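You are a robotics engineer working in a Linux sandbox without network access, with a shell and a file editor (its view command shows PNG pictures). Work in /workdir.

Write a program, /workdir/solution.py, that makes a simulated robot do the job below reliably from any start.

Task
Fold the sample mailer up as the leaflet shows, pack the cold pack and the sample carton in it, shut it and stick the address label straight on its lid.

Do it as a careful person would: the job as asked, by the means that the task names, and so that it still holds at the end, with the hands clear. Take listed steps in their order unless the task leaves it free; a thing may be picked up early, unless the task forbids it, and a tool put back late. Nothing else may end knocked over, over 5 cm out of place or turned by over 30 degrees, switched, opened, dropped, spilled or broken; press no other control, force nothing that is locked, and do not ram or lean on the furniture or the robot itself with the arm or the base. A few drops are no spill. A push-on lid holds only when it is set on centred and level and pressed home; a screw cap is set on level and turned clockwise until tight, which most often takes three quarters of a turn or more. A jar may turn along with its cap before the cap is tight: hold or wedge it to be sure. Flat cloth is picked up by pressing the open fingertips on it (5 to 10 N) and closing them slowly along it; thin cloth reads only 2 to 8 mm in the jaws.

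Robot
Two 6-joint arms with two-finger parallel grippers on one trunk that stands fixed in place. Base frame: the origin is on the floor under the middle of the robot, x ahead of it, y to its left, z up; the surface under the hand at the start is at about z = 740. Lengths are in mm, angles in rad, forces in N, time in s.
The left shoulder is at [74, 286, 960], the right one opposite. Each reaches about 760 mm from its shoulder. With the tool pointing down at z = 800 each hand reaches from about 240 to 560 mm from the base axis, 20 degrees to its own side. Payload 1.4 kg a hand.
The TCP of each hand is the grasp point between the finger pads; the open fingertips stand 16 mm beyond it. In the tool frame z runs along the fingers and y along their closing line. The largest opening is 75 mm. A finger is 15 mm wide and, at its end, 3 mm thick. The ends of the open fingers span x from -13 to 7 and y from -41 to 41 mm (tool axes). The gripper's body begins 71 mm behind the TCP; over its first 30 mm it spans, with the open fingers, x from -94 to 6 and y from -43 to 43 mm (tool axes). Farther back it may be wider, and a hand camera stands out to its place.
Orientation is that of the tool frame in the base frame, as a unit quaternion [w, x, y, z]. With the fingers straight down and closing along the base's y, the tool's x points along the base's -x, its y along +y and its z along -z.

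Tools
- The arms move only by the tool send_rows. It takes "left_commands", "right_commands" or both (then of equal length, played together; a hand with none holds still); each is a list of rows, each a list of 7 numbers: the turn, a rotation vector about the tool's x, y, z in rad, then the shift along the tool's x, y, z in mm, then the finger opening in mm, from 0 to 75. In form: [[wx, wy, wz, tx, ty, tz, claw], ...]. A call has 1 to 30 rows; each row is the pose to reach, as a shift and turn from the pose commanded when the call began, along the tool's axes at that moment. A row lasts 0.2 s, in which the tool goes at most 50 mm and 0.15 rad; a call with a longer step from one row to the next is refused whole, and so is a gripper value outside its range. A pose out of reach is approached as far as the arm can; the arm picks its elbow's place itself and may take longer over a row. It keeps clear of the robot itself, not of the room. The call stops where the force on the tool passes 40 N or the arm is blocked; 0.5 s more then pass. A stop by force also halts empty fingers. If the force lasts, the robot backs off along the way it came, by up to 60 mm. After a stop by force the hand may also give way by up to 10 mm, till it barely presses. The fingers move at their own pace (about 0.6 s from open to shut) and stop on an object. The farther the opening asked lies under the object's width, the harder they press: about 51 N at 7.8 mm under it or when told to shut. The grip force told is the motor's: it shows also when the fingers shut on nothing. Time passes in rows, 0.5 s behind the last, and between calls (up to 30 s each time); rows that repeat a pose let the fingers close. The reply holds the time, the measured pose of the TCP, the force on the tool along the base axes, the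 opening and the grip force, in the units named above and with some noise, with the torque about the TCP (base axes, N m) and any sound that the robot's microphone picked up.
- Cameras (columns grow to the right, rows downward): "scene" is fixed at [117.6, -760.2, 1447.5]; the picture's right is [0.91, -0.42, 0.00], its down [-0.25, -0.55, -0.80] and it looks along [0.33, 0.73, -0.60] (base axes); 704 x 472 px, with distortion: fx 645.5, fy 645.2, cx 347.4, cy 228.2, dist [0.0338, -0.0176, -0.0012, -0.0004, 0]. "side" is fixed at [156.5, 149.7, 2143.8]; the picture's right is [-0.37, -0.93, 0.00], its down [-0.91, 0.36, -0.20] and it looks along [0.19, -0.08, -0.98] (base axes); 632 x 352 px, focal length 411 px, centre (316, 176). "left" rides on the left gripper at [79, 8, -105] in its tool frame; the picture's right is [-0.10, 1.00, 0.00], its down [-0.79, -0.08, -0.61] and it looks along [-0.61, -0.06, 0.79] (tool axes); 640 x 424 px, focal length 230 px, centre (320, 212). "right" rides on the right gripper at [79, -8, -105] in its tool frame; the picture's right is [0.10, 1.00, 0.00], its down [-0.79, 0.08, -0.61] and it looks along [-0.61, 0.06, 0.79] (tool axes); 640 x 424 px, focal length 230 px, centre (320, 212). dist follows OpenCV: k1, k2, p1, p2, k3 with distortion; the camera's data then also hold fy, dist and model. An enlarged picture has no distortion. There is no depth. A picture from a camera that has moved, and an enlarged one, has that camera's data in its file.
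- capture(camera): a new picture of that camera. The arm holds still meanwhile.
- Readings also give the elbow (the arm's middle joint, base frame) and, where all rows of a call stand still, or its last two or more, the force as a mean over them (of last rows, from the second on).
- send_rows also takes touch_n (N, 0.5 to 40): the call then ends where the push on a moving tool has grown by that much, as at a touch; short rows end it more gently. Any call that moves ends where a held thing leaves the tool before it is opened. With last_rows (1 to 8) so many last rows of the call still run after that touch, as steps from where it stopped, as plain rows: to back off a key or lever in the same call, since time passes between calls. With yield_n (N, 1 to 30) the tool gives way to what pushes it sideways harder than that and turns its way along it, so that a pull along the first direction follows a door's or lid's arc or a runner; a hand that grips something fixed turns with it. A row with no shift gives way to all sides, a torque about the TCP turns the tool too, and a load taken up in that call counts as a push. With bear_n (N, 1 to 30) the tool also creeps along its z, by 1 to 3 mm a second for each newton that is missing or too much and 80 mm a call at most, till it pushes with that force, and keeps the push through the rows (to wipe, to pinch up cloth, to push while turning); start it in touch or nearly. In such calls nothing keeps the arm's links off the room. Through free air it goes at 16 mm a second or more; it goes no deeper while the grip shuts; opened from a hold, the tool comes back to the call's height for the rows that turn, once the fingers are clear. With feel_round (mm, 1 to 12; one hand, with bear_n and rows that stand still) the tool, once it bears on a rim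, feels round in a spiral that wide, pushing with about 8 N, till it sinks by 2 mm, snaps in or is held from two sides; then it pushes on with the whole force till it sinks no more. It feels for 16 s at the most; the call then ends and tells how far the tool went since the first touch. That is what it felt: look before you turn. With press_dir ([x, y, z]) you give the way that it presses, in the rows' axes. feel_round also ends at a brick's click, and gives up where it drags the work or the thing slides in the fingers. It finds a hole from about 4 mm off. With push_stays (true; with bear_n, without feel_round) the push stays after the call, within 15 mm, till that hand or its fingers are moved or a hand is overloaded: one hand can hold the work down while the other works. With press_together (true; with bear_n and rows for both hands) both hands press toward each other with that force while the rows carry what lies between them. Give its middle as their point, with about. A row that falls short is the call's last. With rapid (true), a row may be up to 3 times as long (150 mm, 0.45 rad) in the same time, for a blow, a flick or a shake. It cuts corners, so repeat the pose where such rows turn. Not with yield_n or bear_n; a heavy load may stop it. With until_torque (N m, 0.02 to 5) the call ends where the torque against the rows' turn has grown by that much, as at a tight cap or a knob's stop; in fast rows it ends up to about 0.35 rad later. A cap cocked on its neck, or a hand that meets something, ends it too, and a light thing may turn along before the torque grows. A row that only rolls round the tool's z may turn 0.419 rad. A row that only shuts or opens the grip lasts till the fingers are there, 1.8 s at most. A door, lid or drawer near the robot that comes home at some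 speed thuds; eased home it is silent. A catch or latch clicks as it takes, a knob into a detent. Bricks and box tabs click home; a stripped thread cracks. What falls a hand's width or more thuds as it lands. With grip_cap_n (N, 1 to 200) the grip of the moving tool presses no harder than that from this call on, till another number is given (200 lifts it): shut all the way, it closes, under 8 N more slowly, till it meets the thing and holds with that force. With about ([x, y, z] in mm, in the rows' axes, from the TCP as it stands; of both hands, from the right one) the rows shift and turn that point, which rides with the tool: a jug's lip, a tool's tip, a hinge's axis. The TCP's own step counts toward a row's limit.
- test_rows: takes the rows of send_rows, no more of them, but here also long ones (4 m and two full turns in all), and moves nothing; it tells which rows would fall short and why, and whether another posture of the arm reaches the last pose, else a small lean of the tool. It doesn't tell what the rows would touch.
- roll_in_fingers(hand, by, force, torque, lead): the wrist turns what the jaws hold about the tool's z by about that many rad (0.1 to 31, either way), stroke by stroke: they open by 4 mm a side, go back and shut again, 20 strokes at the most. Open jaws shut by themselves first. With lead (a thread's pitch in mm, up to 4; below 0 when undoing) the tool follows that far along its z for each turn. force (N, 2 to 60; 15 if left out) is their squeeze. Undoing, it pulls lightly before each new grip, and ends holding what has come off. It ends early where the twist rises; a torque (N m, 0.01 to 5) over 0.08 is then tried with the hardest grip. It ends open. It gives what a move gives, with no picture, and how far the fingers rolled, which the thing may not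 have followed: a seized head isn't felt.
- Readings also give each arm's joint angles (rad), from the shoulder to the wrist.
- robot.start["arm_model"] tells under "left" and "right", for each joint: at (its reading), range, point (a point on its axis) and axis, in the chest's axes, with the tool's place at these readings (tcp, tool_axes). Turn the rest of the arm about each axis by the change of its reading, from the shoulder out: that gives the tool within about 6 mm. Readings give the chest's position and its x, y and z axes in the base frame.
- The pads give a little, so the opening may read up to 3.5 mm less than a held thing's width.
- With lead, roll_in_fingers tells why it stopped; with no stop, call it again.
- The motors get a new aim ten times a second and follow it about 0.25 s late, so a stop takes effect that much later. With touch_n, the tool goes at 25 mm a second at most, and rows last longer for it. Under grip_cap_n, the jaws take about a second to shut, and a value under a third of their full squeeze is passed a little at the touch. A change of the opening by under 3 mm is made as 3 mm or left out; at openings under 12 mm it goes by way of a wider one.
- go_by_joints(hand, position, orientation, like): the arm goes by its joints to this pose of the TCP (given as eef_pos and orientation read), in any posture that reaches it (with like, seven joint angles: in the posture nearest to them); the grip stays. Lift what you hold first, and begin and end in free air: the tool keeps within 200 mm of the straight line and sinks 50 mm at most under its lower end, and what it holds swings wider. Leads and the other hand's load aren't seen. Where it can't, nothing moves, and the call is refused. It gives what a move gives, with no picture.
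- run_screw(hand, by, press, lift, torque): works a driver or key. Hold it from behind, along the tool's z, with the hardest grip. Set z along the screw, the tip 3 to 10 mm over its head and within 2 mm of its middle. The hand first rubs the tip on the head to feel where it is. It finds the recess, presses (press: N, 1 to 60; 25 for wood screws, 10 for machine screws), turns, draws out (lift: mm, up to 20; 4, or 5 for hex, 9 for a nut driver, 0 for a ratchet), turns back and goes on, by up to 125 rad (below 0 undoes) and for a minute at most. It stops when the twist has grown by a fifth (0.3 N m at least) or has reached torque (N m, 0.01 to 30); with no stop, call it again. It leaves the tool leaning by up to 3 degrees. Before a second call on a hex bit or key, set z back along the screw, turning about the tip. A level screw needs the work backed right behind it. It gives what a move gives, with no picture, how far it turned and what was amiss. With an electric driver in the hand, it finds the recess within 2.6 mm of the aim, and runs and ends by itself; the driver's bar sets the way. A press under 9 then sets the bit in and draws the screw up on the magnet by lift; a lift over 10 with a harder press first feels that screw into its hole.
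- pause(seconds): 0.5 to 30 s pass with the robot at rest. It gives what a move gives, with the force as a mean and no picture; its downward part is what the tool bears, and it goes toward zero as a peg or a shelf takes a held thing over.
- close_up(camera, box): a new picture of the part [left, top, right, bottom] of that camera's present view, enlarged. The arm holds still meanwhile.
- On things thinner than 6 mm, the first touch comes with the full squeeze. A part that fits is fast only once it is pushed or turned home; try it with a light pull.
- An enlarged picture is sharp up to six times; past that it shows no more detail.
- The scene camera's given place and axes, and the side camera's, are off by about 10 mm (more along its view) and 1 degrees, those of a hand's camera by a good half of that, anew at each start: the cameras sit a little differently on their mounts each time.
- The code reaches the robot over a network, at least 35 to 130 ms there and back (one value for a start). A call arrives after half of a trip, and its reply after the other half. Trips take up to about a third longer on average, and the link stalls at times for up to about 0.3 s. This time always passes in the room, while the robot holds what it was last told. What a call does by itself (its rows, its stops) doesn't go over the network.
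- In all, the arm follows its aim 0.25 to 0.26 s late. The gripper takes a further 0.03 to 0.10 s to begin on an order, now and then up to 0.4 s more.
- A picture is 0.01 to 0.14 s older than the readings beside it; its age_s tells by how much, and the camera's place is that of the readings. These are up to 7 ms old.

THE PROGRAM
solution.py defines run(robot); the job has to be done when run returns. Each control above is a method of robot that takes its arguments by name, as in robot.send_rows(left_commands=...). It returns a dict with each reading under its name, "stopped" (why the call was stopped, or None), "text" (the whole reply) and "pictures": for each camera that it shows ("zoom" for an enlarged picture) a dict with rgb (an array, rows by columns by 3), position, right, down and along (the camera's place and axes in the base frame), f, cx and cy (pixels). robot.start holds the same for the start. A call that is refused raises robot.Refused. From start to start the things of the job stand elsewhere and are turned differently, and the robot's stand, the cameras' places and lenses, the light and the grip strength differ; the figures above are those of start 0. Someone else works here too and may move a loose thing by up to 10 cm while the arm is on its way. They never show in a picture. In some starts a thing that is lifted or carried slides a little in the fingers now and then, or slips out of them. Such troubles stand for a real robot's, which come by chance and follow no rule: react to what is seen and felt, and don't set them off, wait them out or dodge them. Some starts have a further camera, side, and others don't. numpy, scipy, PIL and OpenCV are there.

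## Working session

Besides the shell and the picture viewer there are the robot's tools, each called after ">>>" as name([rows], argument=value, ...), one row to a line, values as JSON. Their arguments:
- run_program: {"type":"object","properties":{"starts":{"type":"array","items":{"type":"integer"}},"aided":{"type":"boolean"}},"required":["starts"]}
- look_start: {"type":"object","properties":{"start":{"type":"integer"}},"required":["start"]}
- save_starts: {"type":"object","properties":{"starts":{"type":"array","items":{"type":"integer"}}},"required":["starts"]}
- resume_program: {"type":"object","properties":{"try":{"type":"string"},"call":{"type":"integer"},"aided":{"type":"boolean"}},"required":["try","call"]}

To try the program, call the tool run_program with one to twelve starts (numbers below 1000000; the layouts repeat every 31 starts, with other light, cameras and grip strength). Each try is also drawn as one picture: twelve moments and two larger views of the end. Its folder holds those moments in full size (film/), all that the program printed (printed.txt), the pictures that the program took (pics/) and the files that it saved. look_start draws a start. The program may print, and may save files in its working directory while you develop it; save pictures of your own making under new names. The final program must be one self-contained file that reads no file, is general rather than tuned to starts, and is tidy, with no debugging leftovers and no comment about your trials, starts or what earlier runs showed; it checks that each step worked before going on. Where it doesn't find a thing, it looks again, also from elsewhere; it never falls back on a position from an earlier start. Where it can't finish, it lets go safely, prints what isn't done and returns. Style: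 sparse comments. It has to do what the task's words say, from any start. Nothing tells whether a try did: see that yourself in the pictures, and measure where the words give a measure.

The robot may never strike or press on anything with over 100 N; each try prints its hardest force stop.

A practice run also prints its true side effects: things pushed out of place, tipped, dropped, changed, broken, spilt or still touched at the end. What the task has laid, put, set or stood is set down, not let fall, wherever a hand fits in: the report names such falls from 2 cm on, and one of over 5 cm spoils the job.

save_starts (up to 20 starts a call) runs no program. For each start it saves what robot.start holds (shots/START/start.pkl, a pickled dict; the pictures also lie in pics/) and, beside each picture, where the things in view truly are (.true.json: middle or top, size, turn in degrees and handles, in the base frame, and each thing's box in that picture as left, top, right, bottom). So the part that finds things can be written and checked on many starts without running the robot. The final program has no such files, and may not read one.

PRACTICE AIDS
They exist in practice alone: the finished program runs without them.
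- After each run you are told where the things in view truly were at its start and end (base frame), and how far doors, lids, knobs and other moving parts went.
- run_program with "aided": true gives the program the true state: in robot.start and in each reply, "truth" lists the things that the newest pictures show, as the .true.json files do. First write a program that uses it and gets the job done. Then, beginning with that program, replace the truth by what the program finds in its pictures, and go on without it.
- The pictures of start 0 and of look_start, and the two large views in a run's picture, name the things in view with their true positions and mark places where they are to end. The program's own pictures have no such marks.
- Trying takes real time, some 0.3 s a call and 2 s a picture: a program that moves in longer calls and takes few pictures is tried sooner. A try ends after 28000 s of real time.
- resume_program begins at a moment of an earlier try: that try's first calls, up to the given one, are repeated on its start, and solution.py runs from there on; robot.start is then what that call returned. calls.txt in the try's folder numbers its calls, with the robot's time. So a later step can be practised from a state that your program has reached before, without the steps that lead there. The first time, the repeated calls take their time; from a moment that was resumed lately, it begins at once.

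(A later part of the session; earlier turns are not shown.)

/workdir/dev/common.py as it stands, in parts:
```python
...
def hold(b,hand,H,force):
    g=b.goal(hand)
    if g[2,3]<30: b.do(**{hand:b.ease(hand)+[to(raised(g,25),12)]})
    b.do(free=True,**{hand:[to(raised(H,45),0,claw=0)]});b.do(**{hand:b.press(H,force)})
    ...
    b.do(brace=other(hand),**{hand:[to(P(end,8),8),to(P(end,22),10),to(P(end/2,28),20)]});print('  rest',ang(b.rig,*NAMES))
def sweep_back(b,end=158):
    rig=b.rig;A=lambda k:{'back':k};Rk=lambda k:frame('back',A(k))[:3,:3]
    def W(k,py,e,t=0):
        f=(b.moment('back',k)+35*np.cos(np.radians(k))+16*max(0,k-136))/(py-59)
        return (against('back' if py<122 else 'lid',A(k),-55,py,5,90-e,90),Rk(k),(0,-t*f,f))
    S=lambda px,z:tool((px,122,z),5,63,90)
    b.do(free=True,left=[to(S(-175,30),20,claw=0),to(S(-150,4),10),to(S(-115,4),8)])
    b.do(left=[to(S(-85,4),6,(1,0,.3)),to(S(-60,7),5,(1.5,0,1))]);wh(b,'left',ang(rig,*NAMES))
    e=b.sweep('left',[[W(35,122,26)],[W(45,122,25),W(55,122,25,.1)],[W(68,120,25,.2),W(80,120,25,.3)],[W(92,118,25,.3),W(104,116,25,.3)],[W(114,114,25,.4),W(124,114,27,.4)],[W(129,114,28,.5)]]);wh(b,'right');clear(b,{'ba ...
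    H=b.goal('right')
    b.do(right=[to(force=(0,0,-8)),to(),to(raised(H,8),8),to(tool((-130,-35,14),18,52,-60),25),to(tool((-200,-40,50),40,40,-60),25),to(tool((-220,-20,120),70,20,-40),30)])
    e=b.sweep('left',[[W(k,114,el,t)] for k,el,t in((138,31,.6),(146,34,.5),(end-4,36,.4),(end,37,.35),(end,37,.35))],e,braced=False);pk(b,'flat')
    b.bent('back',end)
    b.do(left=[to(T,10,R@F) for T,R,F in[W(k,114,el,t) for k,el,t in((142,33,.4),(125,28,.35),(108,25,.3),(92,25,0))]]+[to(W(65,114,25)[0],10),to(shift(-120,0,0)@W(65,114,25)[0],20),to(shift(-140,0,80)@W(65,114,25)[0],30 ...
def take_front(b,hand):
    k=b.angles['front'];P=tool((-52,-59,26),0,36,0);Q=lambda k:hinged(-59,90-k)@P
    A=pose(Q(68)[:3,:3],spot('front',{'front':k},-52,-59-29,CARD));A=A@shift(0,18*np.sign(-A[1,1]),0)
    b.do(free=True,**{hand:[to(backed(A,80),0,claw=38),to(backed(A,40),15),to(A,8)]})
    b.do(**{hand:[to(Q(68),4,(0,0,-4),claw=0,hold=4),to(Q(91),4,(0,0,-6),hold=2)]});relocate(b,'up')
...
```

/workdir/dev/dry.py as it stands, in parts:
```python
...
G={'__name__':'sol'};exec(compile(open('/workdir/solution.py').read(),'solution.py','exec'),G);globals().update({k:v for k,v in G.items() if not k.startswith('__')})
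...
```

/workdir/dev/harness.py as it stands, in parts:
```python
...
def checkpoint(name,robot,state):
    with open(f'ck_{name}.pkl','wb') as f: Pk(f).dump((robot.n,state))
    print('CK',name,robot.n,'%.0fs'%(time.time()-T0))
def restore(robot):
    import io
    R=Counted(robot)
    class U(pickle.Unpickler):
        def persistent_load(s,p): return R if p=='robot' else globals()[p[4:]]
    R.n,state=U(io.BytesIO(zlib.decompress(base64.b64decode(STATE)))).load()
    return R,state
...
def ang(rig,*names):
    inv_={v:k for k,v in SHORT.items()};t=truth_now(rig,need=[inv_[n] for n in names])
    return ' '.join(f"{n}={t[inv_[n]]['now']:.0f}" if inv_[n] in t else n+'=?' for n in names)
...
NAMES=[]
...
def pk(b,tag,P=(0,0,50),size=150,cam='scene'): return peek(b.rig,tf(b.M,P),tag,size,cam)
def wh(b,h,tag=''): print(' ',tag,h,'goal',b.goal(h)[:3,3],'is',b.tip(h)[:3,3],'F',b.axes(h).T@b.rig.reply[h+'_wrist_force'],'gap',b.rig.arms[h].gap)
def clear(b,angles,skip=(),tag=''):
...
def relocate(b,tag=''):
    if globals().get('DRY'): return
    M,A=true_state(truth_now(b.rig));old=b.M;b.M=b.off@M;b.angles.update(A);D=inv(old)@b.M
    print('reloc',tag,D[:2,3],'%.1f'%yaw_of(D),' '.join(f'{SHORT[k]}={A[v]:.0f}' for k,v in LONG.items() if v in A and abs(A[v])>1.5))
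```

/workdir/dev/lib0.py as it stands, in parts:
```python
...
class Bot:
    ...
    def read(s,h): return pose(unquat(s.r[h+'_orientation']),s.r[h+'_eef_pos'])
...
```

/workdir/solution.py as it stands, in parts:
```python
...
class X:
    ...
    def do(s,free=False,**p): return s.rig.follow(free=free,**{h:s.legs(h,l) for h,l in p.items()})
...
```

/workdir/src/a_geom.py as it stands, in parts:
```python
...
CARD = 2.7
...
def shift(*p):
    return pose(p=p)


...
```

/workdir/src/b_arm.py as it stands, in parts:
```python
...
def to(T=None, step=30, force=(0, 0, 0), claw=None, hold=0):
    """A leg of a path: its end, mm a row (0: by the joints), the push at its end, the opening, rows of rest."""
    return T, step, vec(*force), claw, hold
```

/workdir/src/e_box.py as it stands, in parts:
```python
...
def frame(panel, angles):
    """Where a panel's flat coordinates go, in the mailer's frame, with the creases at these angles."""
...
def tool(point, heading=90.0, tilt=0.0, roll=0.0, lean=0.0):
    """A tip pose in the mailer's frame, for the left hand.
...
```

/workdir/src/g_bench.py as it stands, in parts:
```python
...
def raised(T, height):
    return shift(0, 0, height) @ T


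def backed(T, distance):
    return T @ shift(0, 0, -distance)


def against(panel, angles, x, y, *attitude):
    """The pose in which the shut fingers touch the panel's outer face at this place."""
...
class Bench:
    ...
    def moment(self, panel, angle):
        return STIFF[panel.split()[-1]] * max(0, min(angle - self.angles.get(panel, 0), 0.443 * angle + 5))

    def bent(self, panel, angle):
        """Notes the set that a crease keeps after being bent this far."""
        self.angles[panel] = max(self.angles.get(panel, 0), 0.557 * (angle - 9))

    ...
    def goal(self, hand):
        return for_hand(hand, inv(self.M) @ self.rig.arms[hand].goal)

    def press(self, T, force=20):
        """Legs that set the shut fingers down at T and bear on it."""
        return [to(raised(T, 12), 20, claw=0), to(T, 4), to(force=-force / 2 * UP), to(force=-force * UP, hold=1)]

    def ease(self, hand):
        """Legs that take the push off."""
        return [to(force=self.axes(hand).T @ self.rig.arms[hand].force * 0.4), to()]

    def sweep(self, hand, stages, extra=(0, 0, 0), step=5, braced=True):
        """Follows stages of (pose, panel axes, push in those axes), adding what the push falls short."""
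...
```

```bash
cd /workdir; for f in e9 e21 e22 e26 build dry opt; do echo "#### $f"; cat dev/$f.py; done; ls runs | tail -8
```

```text
#### e9
def run(robot):
    robot,(rig,sv)=restore(robot);M=sv.blank()
    room=Room();room.edge=vec(0,228);room.blocks['feeder']=Block(flat(534,-265,-54),(58,70),78);goal=flat(385,20,-90)
    last=None
    for k in range(6):
        if np.linalg.norm((M-goal)[:2,3])<10 and abs(wrap(yaw_of(M)+90))<3.5: break
        for st in plan_strokes(room,M,goal):
            h,P=stroke_poses(room,M,*st)
            if h: break
        if last and last!=h: rig.follow(free=True,**{last:[to(park(last),0)]})
        last=h;rig.follow(free=True,**{h:[to(P[0],0,claw=0),to(raised(P[1],14),20),to(P[1],5)]})
        legs=[to(force=(0,0,-3.5))]+[to(B,9,1.6*unit((B-A)[:3,3])-(0,0,3.5)) for A,B in zip(P[1:],P[2:])]
        E=M@flat(*st[2][-1,:2],np.degrees(st[2][-1,2]),0);back=shift(*(8*E[:3,:2]@st[1]))@P[-1]
        rig.follow(**{h:legs+[to(hold=0,force=legs[-1][2]),to(back,8),to(raised(back,60),20),to(overlook(room,h,tf(E,(0,30,0))),0,claw=60,hold=2)]})
        v=rig.look(h);M=levelled(v.pose@find_blank(v,E)[0]) if not globals().get('DRY') else E
        print(h,st[0],'want',E[:2,3],yaw_of(E),'got',M[:2,3],yaw_of(M));tell(robot)
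    sv.moved(M)
    for h in(last,'right' if last=='left' else 'left'):
        sv.tour(h,2);rig.follow(free=True,**{h:[to(park(h),0,claw=0)]})
    print(sv.solve(),sv.places);N=sv.blank()
    rig.follow(free=True,left=[to(N@tool((-200,60,130),30,10,60),0)],right=[to(N@for_hand('right',tool((-60,-35,110),25,45,-90)),0)])
    checkpoint('placed',robot,(rig,sv))
    x=X(rig,sv.blank());H=tool((-45,-35,CARD),25,45,-90)
    x.do(right=[to(raised(H,15),20),to(H,4),to(H,force=(0,0,-14),hold=1)]);x.w('right','hold')
    def walk(panel,px,py,heading,roll,end,push=7,h='left'):
        a=lambda k:{panel:k};d=rz(heading)[:,0]
        P=lambda k,out=0,up=0:tool(spot(panel,a(k),px-out*d[0],py-out*d[1],0)+vec(0,0,up),heading,5,roll)
        F=lambda k:push*frame(panel,a(k))[:3,:3]@d
        x.do(free=True,**{h:[to(P(0,14,90),0,claw=0),to(P(0,14,15),20),to(P(0,14,-1.5),5)]})
        x.do(**{h:[to(P(0,2,-1.5),4),to(P(0,2,-1.5),force=F(0)+vec(0,0,-1),hold=1)]+[to(P(k,2),3,F(k)) for k in range(10,end+1,10)]});x.w(h,'walk')
        x.do(**{h:[to(),to(P(end,20),10),to(P(end/2,25),20)]})
    walk('left back ear',-140.4,88,0,90,50);x.peek('ear')
    checkpoint('ear',robot,(rig,sv))
    S=lambda th,px,z,e:tool(spot('back',{'back':th},px,98,z),0,90-e,90)
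    x.do(free=True,left=[to(S(0,-170,40,34),0),to(S(0,-160,0,34),8)])
    x.do(left=[to(S(0,-92,0,34),8),to(S(10,-90,0,33),3),to(S(20,-86,-2,30),3)]);x.w('left');x.peek('shovel',(-80,80,20),100)
    x.do(left=[to(S(25,-68,-4,28),5)]+[to(S(k,-68,-3,25),6) for k in range(35,121,10)]);x.w('left');x.w('right');x.peek('bw115')
    x.do(right=[to(),to(raised(backed(H,20),10),10),to(tool((-170,-30,50),50,35,-70),25),to(tool((-220,-20,120),70,20,-40),30)])
    x.do(left=[to(S(k,-68,-3,e),6) for k,e in((125,26),(135,28),(145,30),(155,33),(165,36),(175,38))]+[to(force=(0,0,-3),hold=2)]);x.w('left');x.peek('bw175')
    x.do(left=[to(S(k,-68,-3,e),10) for k,e in((160,35),(140,30),(120,26),(100,25),(80,25),(60,25))]+[to(S(60,-170,-3,25),20),to(raised(S(60,-200,-3,25),80),30,hold=3)]);x.peek('free')
    checkpoint('bw',robot,(rig,sv))
#### e21
def hinged(y,k): return shift(0,y,0)@pose(rx(k))@shift(0,-y,0)
def hold(b,hand,H,force):
    g=b.goal(hand)
    if g[2,3]<30: b.do(**{hand:b.ease(hand)+[to(raised(g,25),12)]})
    b.do(free=True,**{hand:[to(raised(H,45),0,claw=0)]});b.do(**{hand:b.press(H,force)})
def lift_ear(b,hand,wall,end=36):
    ear='left %s ear'%wall;y=84*(1 if wall=='back' else -1)
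    P=lambda k,out=0,up=0:raised(tool(spot(ear,{ear:k},-140.4-out,y,0),0,8,90),up)
    F=lambda k:6*frame(ear,{ear:k})[:3,0];D=-2.5*UP
    b.do(free=True,**{hand:[to(P(0,16,90),0,claw=0),to(P(0,16,15),20),to(P(0,16,-1),5),to(force=D)]})
    b.do(brace=other(hand),**{hand:[to(P(0,2,-1),4,D+(2.5,0,0)),to(force=D+(4.5,0,0)),to(force=F(0)+D/2,hold=1),to(force=F(0))]+[to(P(k,2),3,F(k)) for k in np.linspace(9,end,4)]})
    wh(b,hand,'walk '+ang(b.rig,*NAMES))
    b.do(brace=other(hand),**{hand:[to(P(end,8),8),to(P(end,22),10),to(P(end/2,28),20)]});print('  rest',ang(b.rig,*NAMES))
def run(robot):
    robot,(rig,sv)=restore(robot)
    b=Bench(rig,sv.blank());anchor(b);NAMES[:]=['FW','BW','LBE']
    hold(b,'right',tool((-40,80,CARD),15,38,0),18)
    lift_ear(b,'left','back');relocate(b)
    ear='left back ear';G=frame(ear,{ear:32})@tool((-99,92,CARD/2),-5,90,90)
    n=G[:3,1]*np.sign(G[2,1]);wide=shift(*(12*n))@G
    b.do(free=True,left=[to(shift(-62,0,25)@wide,0,claw=34),to(shift(-58,0,0)@wide,10),to(wide,8)])
    b.do(left=[to(G,4,claw=0,hold=3)]);wh(b,'left','shut '+ang(rig,*NAMES))
    hold(b,'right',tool((-20,-88,CARD),30,32,-30),12);wh(b,'right')
    checkpoint('pinch',robot,(rig,b))
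    W=lambda k:(hinged(-59,k)@G,rx(k),(0,0,(b.moment('front',k)+40*np.cos(np.radians(k)))/151))
    b.sweep('left',[[W(10),W(20),W(30)],[W(40),W(50),W(60)],[W(70),W(78)]],step=12);pk(b,'lift',(0,0,80),220);wh(b,'right')
    b.bent('front',78)
    b.do(left=[to(hinged(-59,k)@G,15) for k in(68,58,48,38)])
    b.do(right=b.ease('right')+[to(hinged(-59,-15)@backed(b.goal('right'),20),8),to(raised(backed(b.goal('right'),60),30),20)]);pk(b,'off',(0,0,80),220)
    b.do(left=[to(hinged(-59,k)@G,12) for k in(28,18,8,0)]);wh(b,'left');relocate(b,'down')
    checkpoint('fw',robot,(rig,b))
#### e22
def run(robot):
    robot,(rig,b)=restore(robot);NAMES[:]=['FW','BW','LBE','LID']
    ear='left back ear';G=lambda k:frame(ear,{ear:32,'back':k})@tool((-99,92,CARD/2),-5,90,90)
    Rk=lambda k:frame('back',{'back':k})[:3,:3]
    H=tool((-55,-28,CARD),18,52,-60)
    hold(b,'right',H,20)
    W=lambda k:(G(k),Rk(k),(0,0,0.8*b.moment('back',k)/34))
    b.sweep('left',[[W(15),W(30)],[W(44)]],step=3);clear(b,{ear:30,'back':44,'front':35})
    b.bent('back',44);k=b.angles['back']
    b.do(brace='right',left=[to(G(k),4),to(claw=24,hold=2),to(backed(G(k),50),10)]);relocate(b,'lever')
    checkpoint('lever',robot,(rig,b))
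    A=lambda k:{'back':k}
    def W(k,px,py,e,t=0,f=None):
        f=(b.moment('back',k)+35*np.cos(np.radians(k)))/(py-59) if f is None else f
        return (against('back' if py<122 else 'lid',A(k),px,py,5,90-e,90),Rk(k),(0,-t*f,f))
    S=lambda px,z:tool((px,122,z),5,63,90)
    b.do(free=True,left=[to(S(-175,30),20,claw=0),to(S(-150,4),10),to(S(-115,4),8)])
    b.do(left=[to(S(-85,4),6,(1,0,.3)),to(S(-60,7),5,(1.5,0,1))]);wh(b,'left',ang(rig,*NAMES))
    e=b.sweep('left',[[W(35,-55,122,26)],[W(45,-55,122,25),W(55,-55,122,25,.1)],[W(68,-55,120,25,.2),W(80,-55,120,25,.3)],[W(92,-55,118,25,.3),W(104,-55,116,25,.3)],[W(114,-55,114,25,.4),W(124,-55,114,27,.4)],[W(129,-55,114,28,.5)]]);pk(b,'132');wh(b,'right');clear(b,{'back':136,'front':35})
    b.do(right=[to(force=(0,0,-8)),to(),to(raised(H,8),8),to(tool((-130,-35,14),18,52,-60),25),to(tool((-200,-40,50),40,40,-60),25),to(tool((-220,-20,120),70,20,-40),30)]);pk(b,'gone')
    e=b.sweep('left',[[W(k,-55,114,el,t)] for k,el,t in((136,30,.55),(141,32,.5),(141,32,.5))],e,braced=False)
    for i in range(3): robot.pause(seconds=5);print(ang(rig,*NAMES))
    b.bent('back',141)
    b.do(left=[to(T,10,R@F) for T,R,F in[W(k,-55,114,el,t) for k,el,t in((125,28,.35),(108,25,.3),(90,25,0))]]+[to(W(65,-55,114,25)[0],10),to(shift(-120,0,0)@W(65,-55,114,25)[0],20),to(shift(-140,0,80)@W(65,-55,114,25)[0],30,hold=2)]);relocate(b,'free')
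    robot.pause(seconds=15);relocate(b,'later')
    checkpoint('bw',robot,(rig,b))
    P=tool((-45,-59,30),0,33,0);Q=lambda k:hinged(-59,90-k)@P
    b.do(free=True,right=[to(backed(Q(64),70),0,claw=50),to(backed(Q(64),30)@shift(0,0,0),15),to(shift(0,-10,4)@Q(64),8)]);pk(b,'around',(40,-70,30),90);wh(b,'right')
    b.do(right=[to(Q(64),4,(0,0,-2),claw=0,hold=4)]);pk(b,'pinched',(40,-70,30),90);wh(b,'right')
    b.do(right=[to(Q(90),4,(0,0,-6),hold=2)]);relocate(b,'up');wh(b,'right');pk(b,'up')
    checkpoint('held',robot,(rig,b))
#### e26
def run(robot):
    robot,(rig,b)=restore(robot);NAMES[:]=['BW','LBE','RBE'];b.angles['back']=19
    sweep_back(b);b.angles['back']=88;relocate(b,'free');checkpoint('bw',robot,(rig,b))
    take_front(b,'right');centre(b,'right',flat(385,20,-90));b.angles['front']=90
    checkpoint('held',robot,(rig,b));NAMES[:]=['BW','LBE']
    fold_ear(b,'left','back');relocate(b,'be');NAMES[:]=['BW','LFE']
    fold_ear(b,'left','front',164);relocate(b,'fe');checkpoint('ears',robot,(rig,b))
    NAMES[:]=['BW','LO','LT','LI']
    tip_side(b,'right');b.bent('left outer',45);relocate(b,'tipped');wh(b,'right')
    checkpoint('tipped',robot,(rig,b))
    roll_in(b,'left');relocate(b,'end');checkpoint('left',robot,(rig,b))
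#### build
import sys,glob,base64,zlib
# build.py experiment.py [checkpoint.pkl]
s=''.join(open(f).read() for f in sorted(glob.glob('/workdir/src/?_*.py')))
if len(sys.argv)>1:
    s+=open('/workdir/dev/harness.py').read()
    s+='STATE=%r\n'%(base64.b64encode(zlib.compress(open(sys.argv[2],'rb').read())).decode() if len(sys.argv)>2 else None)
    s+=open('/workdir/dev/common.py').read()+open(sys.argv[1]).read()
compile(s,'solution.py','exec');open('/workdir/solution.py','w').write(s)
#### dry
"""Plays solution.py against a kinematic stand-in: reach, joint ends, table, beam, other hand (true and commanded poses)."""
import sys,os,pickle,numpy as np
os.makedirs('/workdir/tmp/dry',exist_ok=True);os.chdir('/workdir/tmp/dry')
G={'__name__':'sol'};exec(compile(open('/workdir/solution.py').read(),'solution.py','exec'),G);globals().update({k:v for k,v in G.items() if not k.startswith('__')})
st=pickle.load(open(f'/workdir/shots/{sys.argv[1] if len(sys.argv)>1 else 16}/start.pkl','rb'))
say=print
class Fake:
    Refused=RuntimeError;start=st;n=0
    def __getattr__(s,k):
        def f(**a):
            r=dict(st);r['pictures']={k:st['pictures']['scene'] for k in('scene','side','zoom')}|{h:st['pictures'][h] for h in HANDS} if k in('capture','close_up') else {}
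            r['text']='';return r
        return f
rows=[0];AIM={}
lead0=Arm.lead
def lead(s,T,f):
    c=lead0(s,T,f);AIM[c.tobytes()]=s.aim.copy();return c
BALL=np.array([v for v in np.vstack([np.eye(3),-np.eye(3),[(a,b,c) for a in(-1,1) for b in(-1,1) for c in(-1,1)]])]);BALL=BALL/np.linalg.norm(BALL,axis=1)[:,None]
def cloud(h,q,claw):
    H=hull(claw);pts=links(h,q)[1]
    return np.vstack([tf(forward(h,q),H[H[:,2]<-45])]+[p+38*BALL for p in(pts[3],pts[4],.7*pts[3]+.3*pts[2])])
def send(s,commands,**o):
    n=max(len(c) for c in commands.values());rows[0]+=n;worst={}
    for i in range(n):
        P={};C={}
        for h,arm in s.arms.items():
            if h in commands: arm.command,arm.claw=commands[h][min(i,len(commands[h])-1)];arm.gap=arm.claw;arm.q=AIM.get(arm.command.tobytes(),arm.command)
            P[h]=cloud(h,arm.q,arm.claw);C[h]=cloud(h,arm.command,arm.claw)
            if h in commands:
                beam=lambda P:np.hypot(np.maximum(P[:,0]-165,0),np.maximum(abs(P[:,2]-835)-25,0)).min()
                for k,v,lim in(('margin',min(margin(h,forward(h,arm.q)),margin(h,forward(h,arm.command))+.05),.1),('table',P[h][:,2].min()-TABLE,-8),('beam',min(beam(P[h]),beam(C[h])),BEAM)):
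                    if v<min(lim,worst.get(h[0]+k,(99,))[0]): worst[h[0]+k]=(round(v,2),i)
        for k,Q in(('hands',P),('cmdhands',C)):
            v=np.linalg.norm(Q['left'][::2,None]-Q['right'][None,::2],axis=2).min()
            if v<min(35,worst.get(k,(99,))[0]): worst[k]=(round(v),i)
    if worst:
        f=sys._getframe();L=[]
        while f: L+=[f'{f.f_code.co_name}:{f.f_lineno}'] if f.f_code.co_filename=='solution.py' and f.f_code.co_name not in('follow','do','sweep') else [];f=f.f_back
        say('WARN',L[:2],n,{k:(float(a),b) for k,(a,b) in worst.items()})
    return True
BEAM=float(os.environ.get('BEAM',15))
Arm.lead=lead;Arm.band=lambda s,q:np.zeros(6);Rig.send=send;Rig.settle=lambda *a,**k:None;Arm.learn=lambda *a:None
Survey.add=lambda *a:True;Survey.solve=lambda *a:0
for k in('peek','tell','tipcam','where','keep','checkpoint','print','trace','wh','pk'): G[k]=lambda *a,**k:None
G['ang']=lambda *a:'';G['DRY']=True
G['run'](Fake());say('dry run done; rows',rows[0])
#### opt
import glob,itertools,numpy as np
exec(''.join(open(f).read() for f in sorted(glob.glob('/workdir/src/?_*.py'))))
np.set_printoptions(precision=1,suppress=True,linewidth=200)
BALL=np.vstack([np.eye(3),-np.eye(3),[(a,b,c) for a in(-1,1) for b in(-1,1) for c in(-1,1)]]);BALL=BALL/np.linalg.norm(BALL,axis=1)[:,None]
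PLACES=((380,0),(405,0),(380,80),(405,80))
def cloud(h,q,claw,depth=45):
    H=hull(claw);pts=links(h,q)[1]
    return np.vstack([tf(forward(h,q),H[H[:,2]<-depth])]+[p+38*BALL for p in(pts[3],pts[4],.7*pts[3]+.3*pts[2])])
def poly_dist(Q,poly):
    A=poly;B=np.roll(poly,-1,0);d=B-A;t=np.clip(((Q[:,None]-A)*d).sum(-1)/(d*d).sum(-1),0,1)
    dist=np.linalg.norm(Q[:,None]-A-t[...,None]*d,axis=-1).min(1)
    cr=((A[:,1]>Q[:,None,1])!=(B[:,1]>Q[:,None,1]))&(Q[:,None,0]<d[:,0]*(Q[:,None,1]-A[:,1])/(d[:,1]+1e-12)+A[:,0])
    return np.where(cr.sum(1)%2,0,dist)
def dense(gap):
    P=[(x,s*(gap/2+t),-d) for d in range(0,88,6) for s in(-1,1) for t in(0,3+.2*d) for x in np.linspace(7,-13-.75*max(0,d-25),2+d//12)]
    P+=[(x,y,z) for x in np.linspace(-94,6,11) for y in np.linspace(-48,48,9) for z in(-87,-102,-117) if z==-87 or abs(y)==48 or x in(-94,6)]
    H=hull(gap);return np.vstack([P,H[H[:,2]<-118],H[-8:]])
def panels(T,angles,gap=0,skip=(),depth=25):
    H=dense(gap);P=tf(T,H[H[:,2]<-depth]);out={}
    for p in PANELS:
        F=frame(p,angles)
        if p in skip or abs(F[2,2]-1)<1e-6: continue
        Q=tf(inv(F),P);out[p]=np.hypot(poly_dist(Q[:,:2],PANELS[p][3]),Q[:,2]-CARD/2).min()
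    return out
def rate(hand,T,force=(0,0,0),states=(),gap=0,others=(),skip=(),places=PLACES,depth=25):
    """T, force in left-hand coordinates; others: poses of the other hand in its left-hand coordinates"""
    W=for_hand(hand,T);F=np.array(force)*(SIDE[hand],1,1);r=dict(joint=9,beam=999,hands=999)
    for x,y in places:
        M=flat(x,y,-90);q=inverse(hand,M@W)
        if q is None: return -9,{}
        c=q+jacobian(hand,q)@(M[:3,:3]@F)/STIFFNESS
        r['joint']=min(r['joint'],margin(hand,M@W),margin(hand,forward(hand,c))+.05)
        if r['joint']<0: return -9,{}
        P=np.vstack([cloud(hand,q,gap),cloud(hand,c,gap)])
        r['beam']=min(r['beam'],np.hypot(np.maximum(P[:,0]-165,0),np.maximum(abs(P[:,2]-835)-25,0)).min())
    for O in others:
        o=other(hand);qo=inverse(o,M@for_hand(o,O))
        if qo is not None: r['hands']=min(r['hands'],np.linalg.norm(cloud(hand,q,gap,20)[::2,None]-cloud(o,qo,0,20)[None,::2],axis=2).min())
    H=dense(gap);r['table']=tf(W,H[H[:,2]<-60])[:,2].min();r['panel']=999
    for a in states:
        d=panels(W,a,gap,skip,depth)
        if d and min(d.values())<r['panel']: r['panel']=min(d.values());r['which']=min(d,key=d.get)
    return min(r['joint']/.25,r['beam']/25,r['hands']/60,(r['table']+2)/14,r['panel']/18),{k:(v if isinstance(v,str) else round(float(v),2 if k=='joint' else 0)) for k,v in r.items()}
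def scan(hand,make,grid,n=5,**k):
    res=[(*rate(hand,make(*g),**k),g) for g in itertools.product(*grid)]
    for s,r,g in sorted(res,key=lambda t:-t[0])[:n]: print('%.2f'%s,g,r)
028_start16
029_start16
030_start16
031_start16
032_start16
033_start16
034_start16
035_start16
```

View /workdir/start0/pics/000_scene.png

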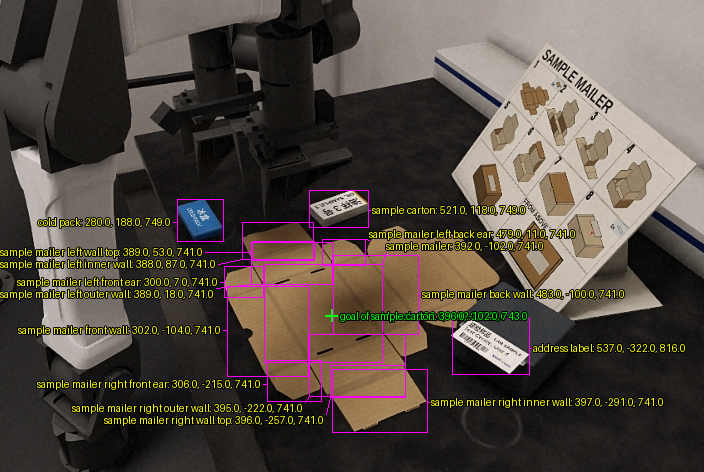

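```bash
cd /workdir; python3 - <<'E'
import re
s=open('dev/common.py').read()
a=s.index('def sweep_back');b=s.index('def take_front')
s=s[:a]+'''def lever_back(b):
    ear='left back ear';G=lambda k:frame(ear,{ear:32,'back':k})@tool((-99,92,CARD/2),-5,90,90)
    Rk=lambda k:frame('back',{'back':k})[:3,:3]
    hold(b,'right',tool((-50,-28,CARD),18,52,-60),20)
    W=lambda k:(G(k),Rk(k),(0,0,0.8*b.moment('back',k)/34))
    b.sweep('left',[[W(15),W(30)],[W(44)]],step=3)
    b.bent('back',44);k=b.angles['back']
    b.do(brace='right',left=[to(G(k),4),to(claw=24,hold=2),to(backed(G(k),50),10)]);relocate(b,'lever')
def sweep_back(b,end=158):
    rig=b.rig;A=lambda k:{'back':k};Rk=lambda k:frame('back',A(k))[:3,:3]
    def W(k,py,e,t=0):
        f=(b.moment('back',k)+35*np.cos(np.radians(k))+16*max(0,k-138))/(py-59)
        return (against('back' if py<122 else 'lid',A(k),-55,py,5,90-e,90),Rk(k),(0,-t*f,f))
    H=tool((-71,-35,CARD),12,58,-70)
    b.do(right=b.ease('right')+[to(raised(b.goal('right'),14),8)]+b.press(H,26))
    S=lambda px,z:tool((px,122,z),5,63,90)
    b.do(free=True,left=[to(S(-175,30),20,claw=0),to(S(-150,4),10),to(S(-115,4),8)])
    b.do(left=[to(S(-85,4),6,(1,0,.3)),to(S(-60,7),5,(1.5,0,1))]);wh(b,'left',ang(rig,*NAMES))
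    e=b.sweep('left',[[W(35,122,26)],[W(45,122,25),W(55,122,25,.1)],[W(68,120,25,.2),W(80,120,25,.3)],[W(92,118,25,.3),W(104,116,25,.3)],[W(114,114,25,.4),W(124,114,27,.4)],[W(134,114,29,.5),W(141,114,31,.5)],[W(146,114,33,.5)]]);wh(b,'right');clear(b,{'back':146,'front':35});pk(b,'146');relocate(b,'146');b.angles['back']=19
    H=b.goal('right')
    b.do(right=[to(force=(0,0,-8)),to(),to(raised(H,6),8),to(tool((-140,-38,12),12,58,-70),25),to(tool((-210,-40,50),40,40,-60),25),to(tool((-220,-20,120),70,20,-40),30)])
    e=b.sweep('left',[[W(k,114,el,t)] for k,el,t in((152,35,.45),(end,37,.35),(end,37,.35))],e,braced=False);pk(b,'flat')
    b.bent('back',end)
    b.do(left=[to(T,10,R@F) for T,R,F in[W(k,114,el,t) for k,el,t in((142,33,.4),(125,28,.35),(108,25,.3),(92,25,0))]]+[to(W(65,114,25)[0],10),to(shift(-120,0,0)@W(65,114,25)[0],20),to(shift(-140,0,80)@W(65,114,25)[0],30,hold=2)])
'''+s[b:]
open('dev/common.py','w').write(s)
E
cat > dev/e27.py <<'E'
def run(robot):
    robot,(rig,b)=restore(robot);NAMES[:]=['BW','LBE','RBE']
    lever_back(b);checkpoint('lever',robot,(rig,b))
    sweep_back(b);b.angles['back']=88;relocate(b,'free');checkpoint('bw',robot,(rig,b))
E
python3 dev/build.py dev/e27.py runs/030_start16/ck_fw.pkl && python3 dev/dry.py
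```

```text
clear  ['l: left wing=10 back=11', 'r: right wing=3 right outer=9']
WARN ['sweep_back:1051', 'run:1098'] 24 {'rmargin': (-0.06, 7)}
dry run done; rows 185
```

```bash
cd /workdir; sed -i 's/to(tool((-140,-38,12),12,58,-70),25)/to(tool((-135,-42,10),24,57,-58),25)/' dev/common.py; python3 dev/build.py dev/e27.py runs/030_start16/ck_fw.pkl && python3 dev/dry.py
```

```text
clear  ['l: left wing=10 back=11', 'r: right wing=3 right outer=9']
dry run done; rows 183
```

>>> resume_program(try="030_start16", call=77, aided=true)

```text
start 16: the program ran to its end; ended at 227 s after 52 calls; force stops 0; side effects: none; picture: runs/036_start16/film.png
truly, at the start (base frame, mm): sample mailer middle [441.0, 112.0, 741.0], turned -89.0 degrees; cold pack middle [543.0, 429.0, 749.0], turned 109.0 degrees; sample mailer inside top [445.0, 112.0, 743.0], turned -89.0 degrees; sample carton middle [361.0, 412.0, 749.0], turned 177.0 degrees; address label middle [485.0, -301.0, 816.0], turned -54.0 degrees; sample mailer right front ear middle [355.0, -1.0, 741.0], turned to -0.0 degrees (shut 90.0, open 0.0); sample mailer left front ear middle [349.0, 221.0, 741.0], turned to -0.0 degrees (shut 90.0, open 0.0); sample mailer left inner wall middle [437.0, 301.0, 741.0], turned to 0.0 degrees (shut 90.0, open 0.0); sample mailer left wall top middle [437.0, 267.0, 741.0], turned to 0.0 degrees (shut 90.0, open 0.0); sample mailer left outer wall middle [438.0, 232.0, 741.0], turned to -0.0 degrees (shut 90.0, open 0.0); sample mailer front wall middle [351.0, 110.0, 741.0], turned to 0.0 degrees (shut 90.0, open 0.0); sample mailer right wall top middle [445.0, -43.0, 741.0], turned to 0.0 degrees (shut 90.0, open 0.0); sample mailer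 right outer wall middle [444.0, -8.0, 741.0], turned to -0.0 degrees (shut 90.0, open 0.0); sample mailer right inner wall middle [446.0, -77.0, 741.0], turned to 0.0 degrees (shut 90.0, open 0.0); sample mailer left back ear middle [528.0, 225.0, 741.0], turned to 0.0 degrees (shut 90.0, open 0.0); sample mailer right back ear middle [533.0, 3.0, 741.0], turned to 0.0 degrees (shut 90.0, open 0.0)
truly, at the end (base frame, mm): sample mailer middle [382.0, -51.0, 741.0], turned -100.0 degrees; cold pack middle [543.0, 429.0, 749.0], turned 109.0 degrees; sample mailer inside top [386.0, -52.0, 743.0], turned -100.0 degrees; sample carton middle [361.0, 412.0, 749.0], turned 177.0 degrees; address label middle [485.0, -301.0, 816.0], turned -54.0 degrees; sample mailer right lid wing middle [464.0, -168.0, 855.0], turned to -1.0 degrees (shut 90.0, open 0.0); sample mailer right back ear middle [432.0, -173.0, 769.0], turned to -3.9 degrees (shut 90.0, open 0.0); sample mailer right wall top middle [354.0, -204.0, 742.0], turned to 0.4 degrees (shut 90.0, open 0.0); sample mailer right outer wall middle [361.0, -169.0, 742.0], turned to 0.3 degrees (shut 90.0, open 0.0); sample mailer right inner wall middle [348.0, -237.0, 742.0], turned to 0.3 degrees (shut 90.0, open 0.0); sample mailer right front ear middle [280.0, -146.0, 759.0], turned to 0.6 degrees (shut 90.0, open 0.0); sample mailer left inner wall middle [415.0, 135.0, 743.0], turned to 0.9 degrees (shut 90.0, open 0.0); sample mailer lid middle [482.0, -69.0, 854.0], turned to 0.5 degrees (shut 90.0, open 0.0); sample mailer left lid wing middle [499.0, 30.0, 855.0], turned to 0.7 degrees (shut 90.0, open 0.0); sample mailer back wall middle [451.0, -64.0, 771.0], turned to 69.2 degrees (shut 90.0, open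 0.0); sample mailer left wall top middle [409.0, 101.0, 742.0], turned to 1.1 degrees (shut 90.0, open 0.0)
truly, parts that move: sample mailer right front ear turns from 90 (shut) to 0 (open) degrees: -0 at the start, -0 to 1.2 on the way, 0.6 at the end; sample mailer left front ear turns from 90 (shut) to 0 (open) degrees: -0 at the start, -0 to 1 on the way, 1 at the end; sample mailer left inner wall turns from 90 (shut) to 0 (open) degrees: 0 at the start, 0 to 1 on the way, 0.9 at the end; sample mailer left wall top turns from 90 (shut) to 0 (open) degrees: 0 at the start, 0 to 1.6 on the way, 1.1 at the end; sample mailer left outer wall turns from 90 (shut) to 0 (open) degrees: -0 at the start, -2.2 to 0.7 on the way, -0 at the end; sample mailer front wall turns from 90 (shut) to 0 (open) degrees: 0 at the start, 0 to 35.3 on the way, 34.9 at the end; sample mailer right wall top turns from 90 (shut) to 0 (open) degrees: 0 at the start, 0 to 0.4 on the way, 0.4 at the end; sample mailer right outer wall turns from 90 (shut) to 0 (open) degrees: -0 at the start, -0 to 3.8 on the way, 0.3 at the end
  at [-97.  84.  24.] lag [ 4.  1. -0.] F [0.  0.  2.4] BW=29 LBE=32 RBE=0
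  at [-97.  78.  30.] lag [ 3.  0. -1.] F [0.9 0.1 2.8] BW=43 LBE=33 RBE=0
reloc lever [-1. -1.] 0.0 FW=35 LBE=18
CK lever 87 24s
  BW=18 LBE=38 RBE=? left goal [-60. 122.   7.] is [-70.2 130.6   7.6] F [-3.9  2.4 -2.3] gap 0.0
  at [-55. 124.  18.] lag [12. -2.  9.] F [0.  0.  1.8] BW=22 LBE=43 RBE=?
  at [-55. 112.  41.] lag [ 9. -1.  9.] F [ 1.9 -0.4  3.5] BW=39 LBE=36 RBE=?
  at [-55.  81.  59.] lag [ 8. 10. -1.] F [ 2.  -1.4  5.3] BW=96 LBE=20 RBE=-2
  at [-55.  54.  59.] lag [ 3.  9. -6.] F [ 2.  -0.8  6. ] BW=126 LBE=3 RBE=-1
  at [-55.  35.  52.] lag [-1.  2. -7.] F [ 2.  -0.6  6.3] BW=136 LBE=-2 RBE=-3
  at [-55.  21.  42.] lag [-0.  3.  3.] F [ 1.5 -1.6  7. ] BW=140 LBE=-11 RBE=-10
  at [-55.  18.  38.] lag [-0.  5.  5.] F [ 1.3 -2.4  8.9] BW=142 LBE=-17 RBE=-16
   right goal [-71.  -35.    2.7] is [-75.6 -41.2  -7.4] F [-3.  -3.5 24.6] gap 0.0
146 ([394.0, 18.0, 741.0], -93.0, 0) FW=35 BW=142 RFE=1 LBE=-18 RBE=-16 LO=0 RO=1 RT=0 LID=-4 LW=-1 RW=-12
reloc 146 [2.8 6.4] -3.8 FW=35 BW=142 LID=-4 LBE=-18 RBE=-16 RW=-12
  at [-55.  14.  33.] lag [  7. -14. -43.] F [ 1.2 -2.8 11.4] BW=? LBE=-3 RBE=-4
  at [-55.  10.  28.] lag [  8. -14. -33.] F [ 0.9 -3.   8.2] BW=? LBE=-3 RBE=-4
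  at [-55.  10.  28.] lag [  9.  -5. -29.] F [ 1.3 -3.7  5.1] BW=? LBE=-3 RBE=-4
flat ([382.0, -51.0, 742.0], -100.0, 0) LFE=1 LBE=-3 RBE=-4 LO=-0 LT=1 LI=1 RO=0 RT=0 RI=0 LW=1 RW=-1
reloc free [69.5 -8.8] -7.2 BW=69 RBE=-4
CK bw 129 80s
```

```bash
cd /workdir; ls runs/036_start16 runs/036_start16/film; cat dev/mont.py; python3 dev/mont.py tmp/m.png 2 1 0.8 runs/036_start16/v0*.jpg
```

```text
runs/036_start16:
calls.txt
ck_bw.pkl
ck_lever.pkl
film
film.png
pics
printed.txt
solution.py
v00_146.jpg
v01_flat.jpg

runs/036_start16/film:
00_171s.png
01_171s.png
02_180s.png
03_187s.png
04_199s.png
05_199s.png
06_203s.png
07_217s.png
08_219s.png
09_220s.png
10_221s.png
11_227s.png
import sys,cv2,numpy as np
# mont.py out cols scale gamma files...
out,cols,sc,g=sys.argv[1],int(sys.argv[2]),float(sys.argv[3]),float(sys.argv[4])
ims=[]
for f in sys.argv[5:]:
    im=cv2.imread(f); im=(255*(im/255.)**g).astype(np.uint8)
    im=cv2.resize(im,None,fx=sc,fy=sc,interpolation=cv2.INTER_AREA if sc<1 else cv2.INTER_CUBIC)
    cv2.putText(im,f.split('/')[-1][:-4],(4,14),0,0.5,(0,255,255),1);ims.append(im)
H=max(i.shape[0] for i in ims);W=max(i.shape[1] for i in ims)
rows=(len(ims)+cols-1)//cols
M=np.zeros((H*rows,W*cols,3),np.uint8)
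for k,i in enumerate(ims): M[k//cols*H:k//cols*H+i.shape[0],k%cols*W:k%cols*W+i.shape[1]]=i
cv2.imwrite(out,M)
```

View /workdir/tmp/m.png

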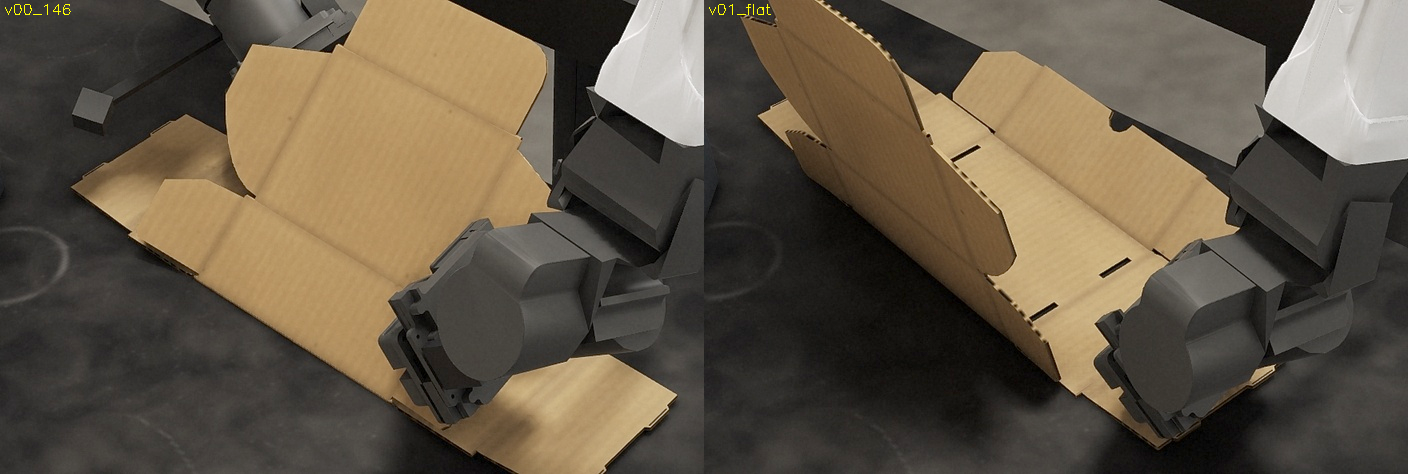

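```bash
cd /workdir; python3 dev/mont.py tmp/m.png 2 1 0.7 runs/036_start16/film/0[6789]*.png; sed -n '108,125p' runs/036_start16/calls.txt | cut -c1-150
```

```text
108 210.3 s send_rows
109 210.4 s capture
110 211.4 s send_rows
111 211.5 s capture
112 211.6 s close_up
113 211.7 s capture
114 217.4 s send_rows
115 218.4 s send_rows
116 218.5 s capture
117 218.6 s capture
118 218.7 s close_up
119 219.7 s send_rows
120 219.8 s capture
121 219.9 s capture
122 220.0 s close_up
123 220.8 s send_rows
124 220.9 s capture
125 221.0 s capture
```

View /workdir/tmp/m.png

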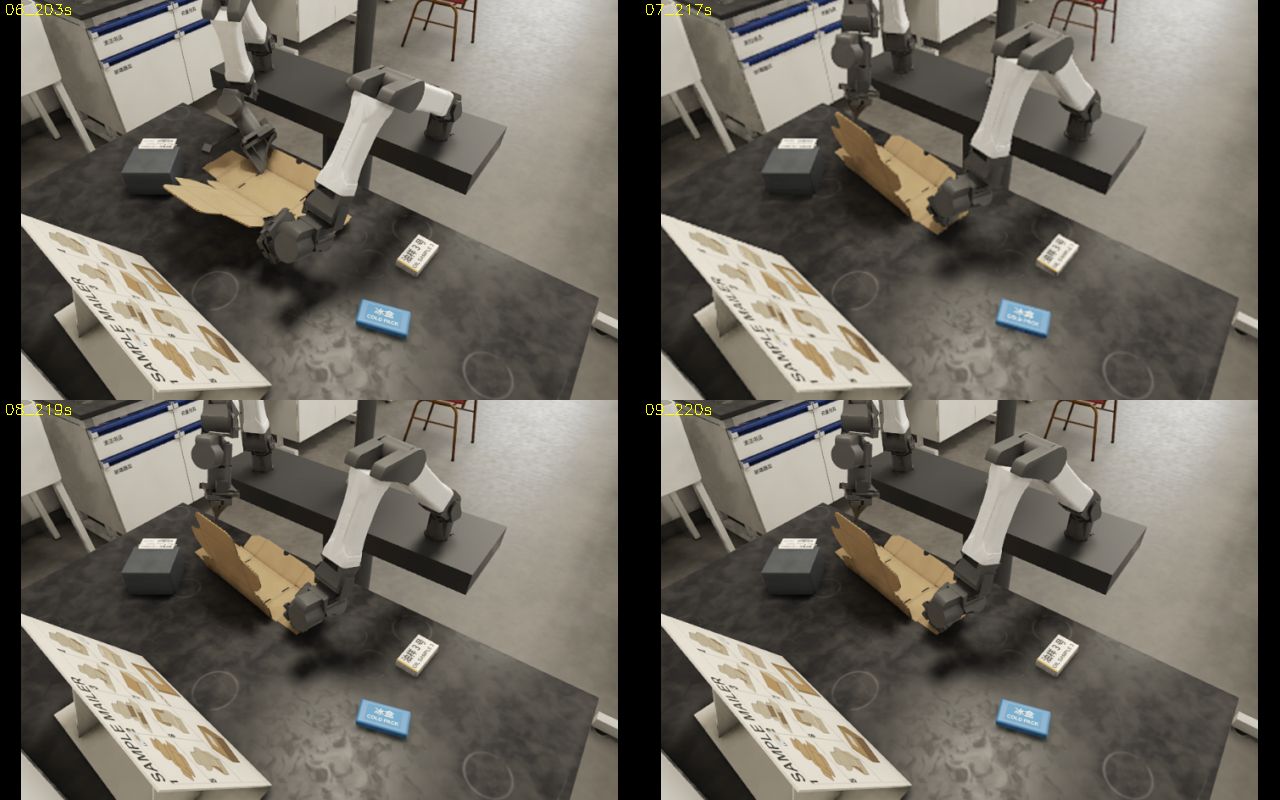

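```bash
cd /workdir; python3 - <<'E'
s=open('dev/common.py').read()
a=s.index('def sweep_back');b=s.index('def take_front')
s=s[:a]+'''def sweep_back(b,end=158):
    rig=b.rig;A=lambda k:{'back':k};Rk=lambda k:frame('back',A(k))[:3,:3]
    def W(k,t=None):
        py=np.interp(k,(55,114),(122,114));e=np.interp(k,(114,158),(25,37))
        t=np.interp(k,(45,80,124,146,158),(0,.3,.4,.45,.35)) if t is None else t
        f=(b.moment('back',k)+35*np.cos(np.radians(k))+16*max(0,k-138))/(py-59)
        return (against('back' if py<122 else 'lid',A(k),-55,py,5,90-e,90),Rk(k),(0,-t*f,f))
    back=lambda *ks:[to(T,10,R@F) for T,R,F in[W(k,.2) for k in ks]]
    S=lambda px,z:tool((px,122,z),5,63,90)
    b.do(free=True,left=[to(S(-175,30),20,claw=0),to(S(-150,4),10),to(S(-115,4),8)])
    b.do(left=[to(S(-85,4),6,(1,0,.3)),to(S(-60,7),5,(1.5,0,1))]);wh(b,'left',ang(rig,*NAMES))
    e=b.sweep('left',[[W(35)],[W(45),W(55)],[W(68),W(80)],[W(92),W(104)],[W(114),W(124)],[W(129)]]);wh(b,'right')
    b.bent('back',129)
    b.do(brace='right',left=back(115,100,85,72)+[to(W(55)[0],8)]);relocate(b,'first')
    checkpoint('first',rig.robot,(rig,b))
    H=tool((-146,-20,CARD),40,30,-30)
    b.do(right=b.ease('right')+[to(raised(b.goal('right'),16),8),to(raised(H,20),20)]+b.press(H,26))
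    e=b.sweep('left',[[W(70),W(85)],[W(100),W(112)],[W(124),W(134)],[W(143),W(150)],[W(end-3)],[W(end)],[W(end)]],(0,0,0));wh(b,'right');clear(b,{'back':end,'front':35});pk(b,'flat')
    b.bent('back',end)
    b.do(brace='right',left=back(146,134,120,106,92)+[to(W(65)[0],10),to(shift(-120,0,0)@W(65)[0],20),to(shift(-140,0,80)@W(65)[0],30,hold=2)])
    b.do(right=b.ease('right')+[to(raised(b.goal('right'),80),20)])
'''+s[b:]
open('dev/common.py','w').write(s)
E
cat > dev/e27.py <<'E'
def run(robot):
    robot,(rig,b)=restore(robot);NAMES[:]=['BW','LBE','RBE'];b.angles['back']=19
    sweep_back(b);b.angles['back']=88;relocate(b,'free');checkpoint('bw',robot,(rig,b))
E
python3 dev/build.py dev/e27.py runs/036_start16/ck_lever.pkl && python3 dev/dry.py
```

```text
clear  ['l: left wing=14 back=14', 'r: right wing=8 right inner=24']
dry run done; rows 153
```

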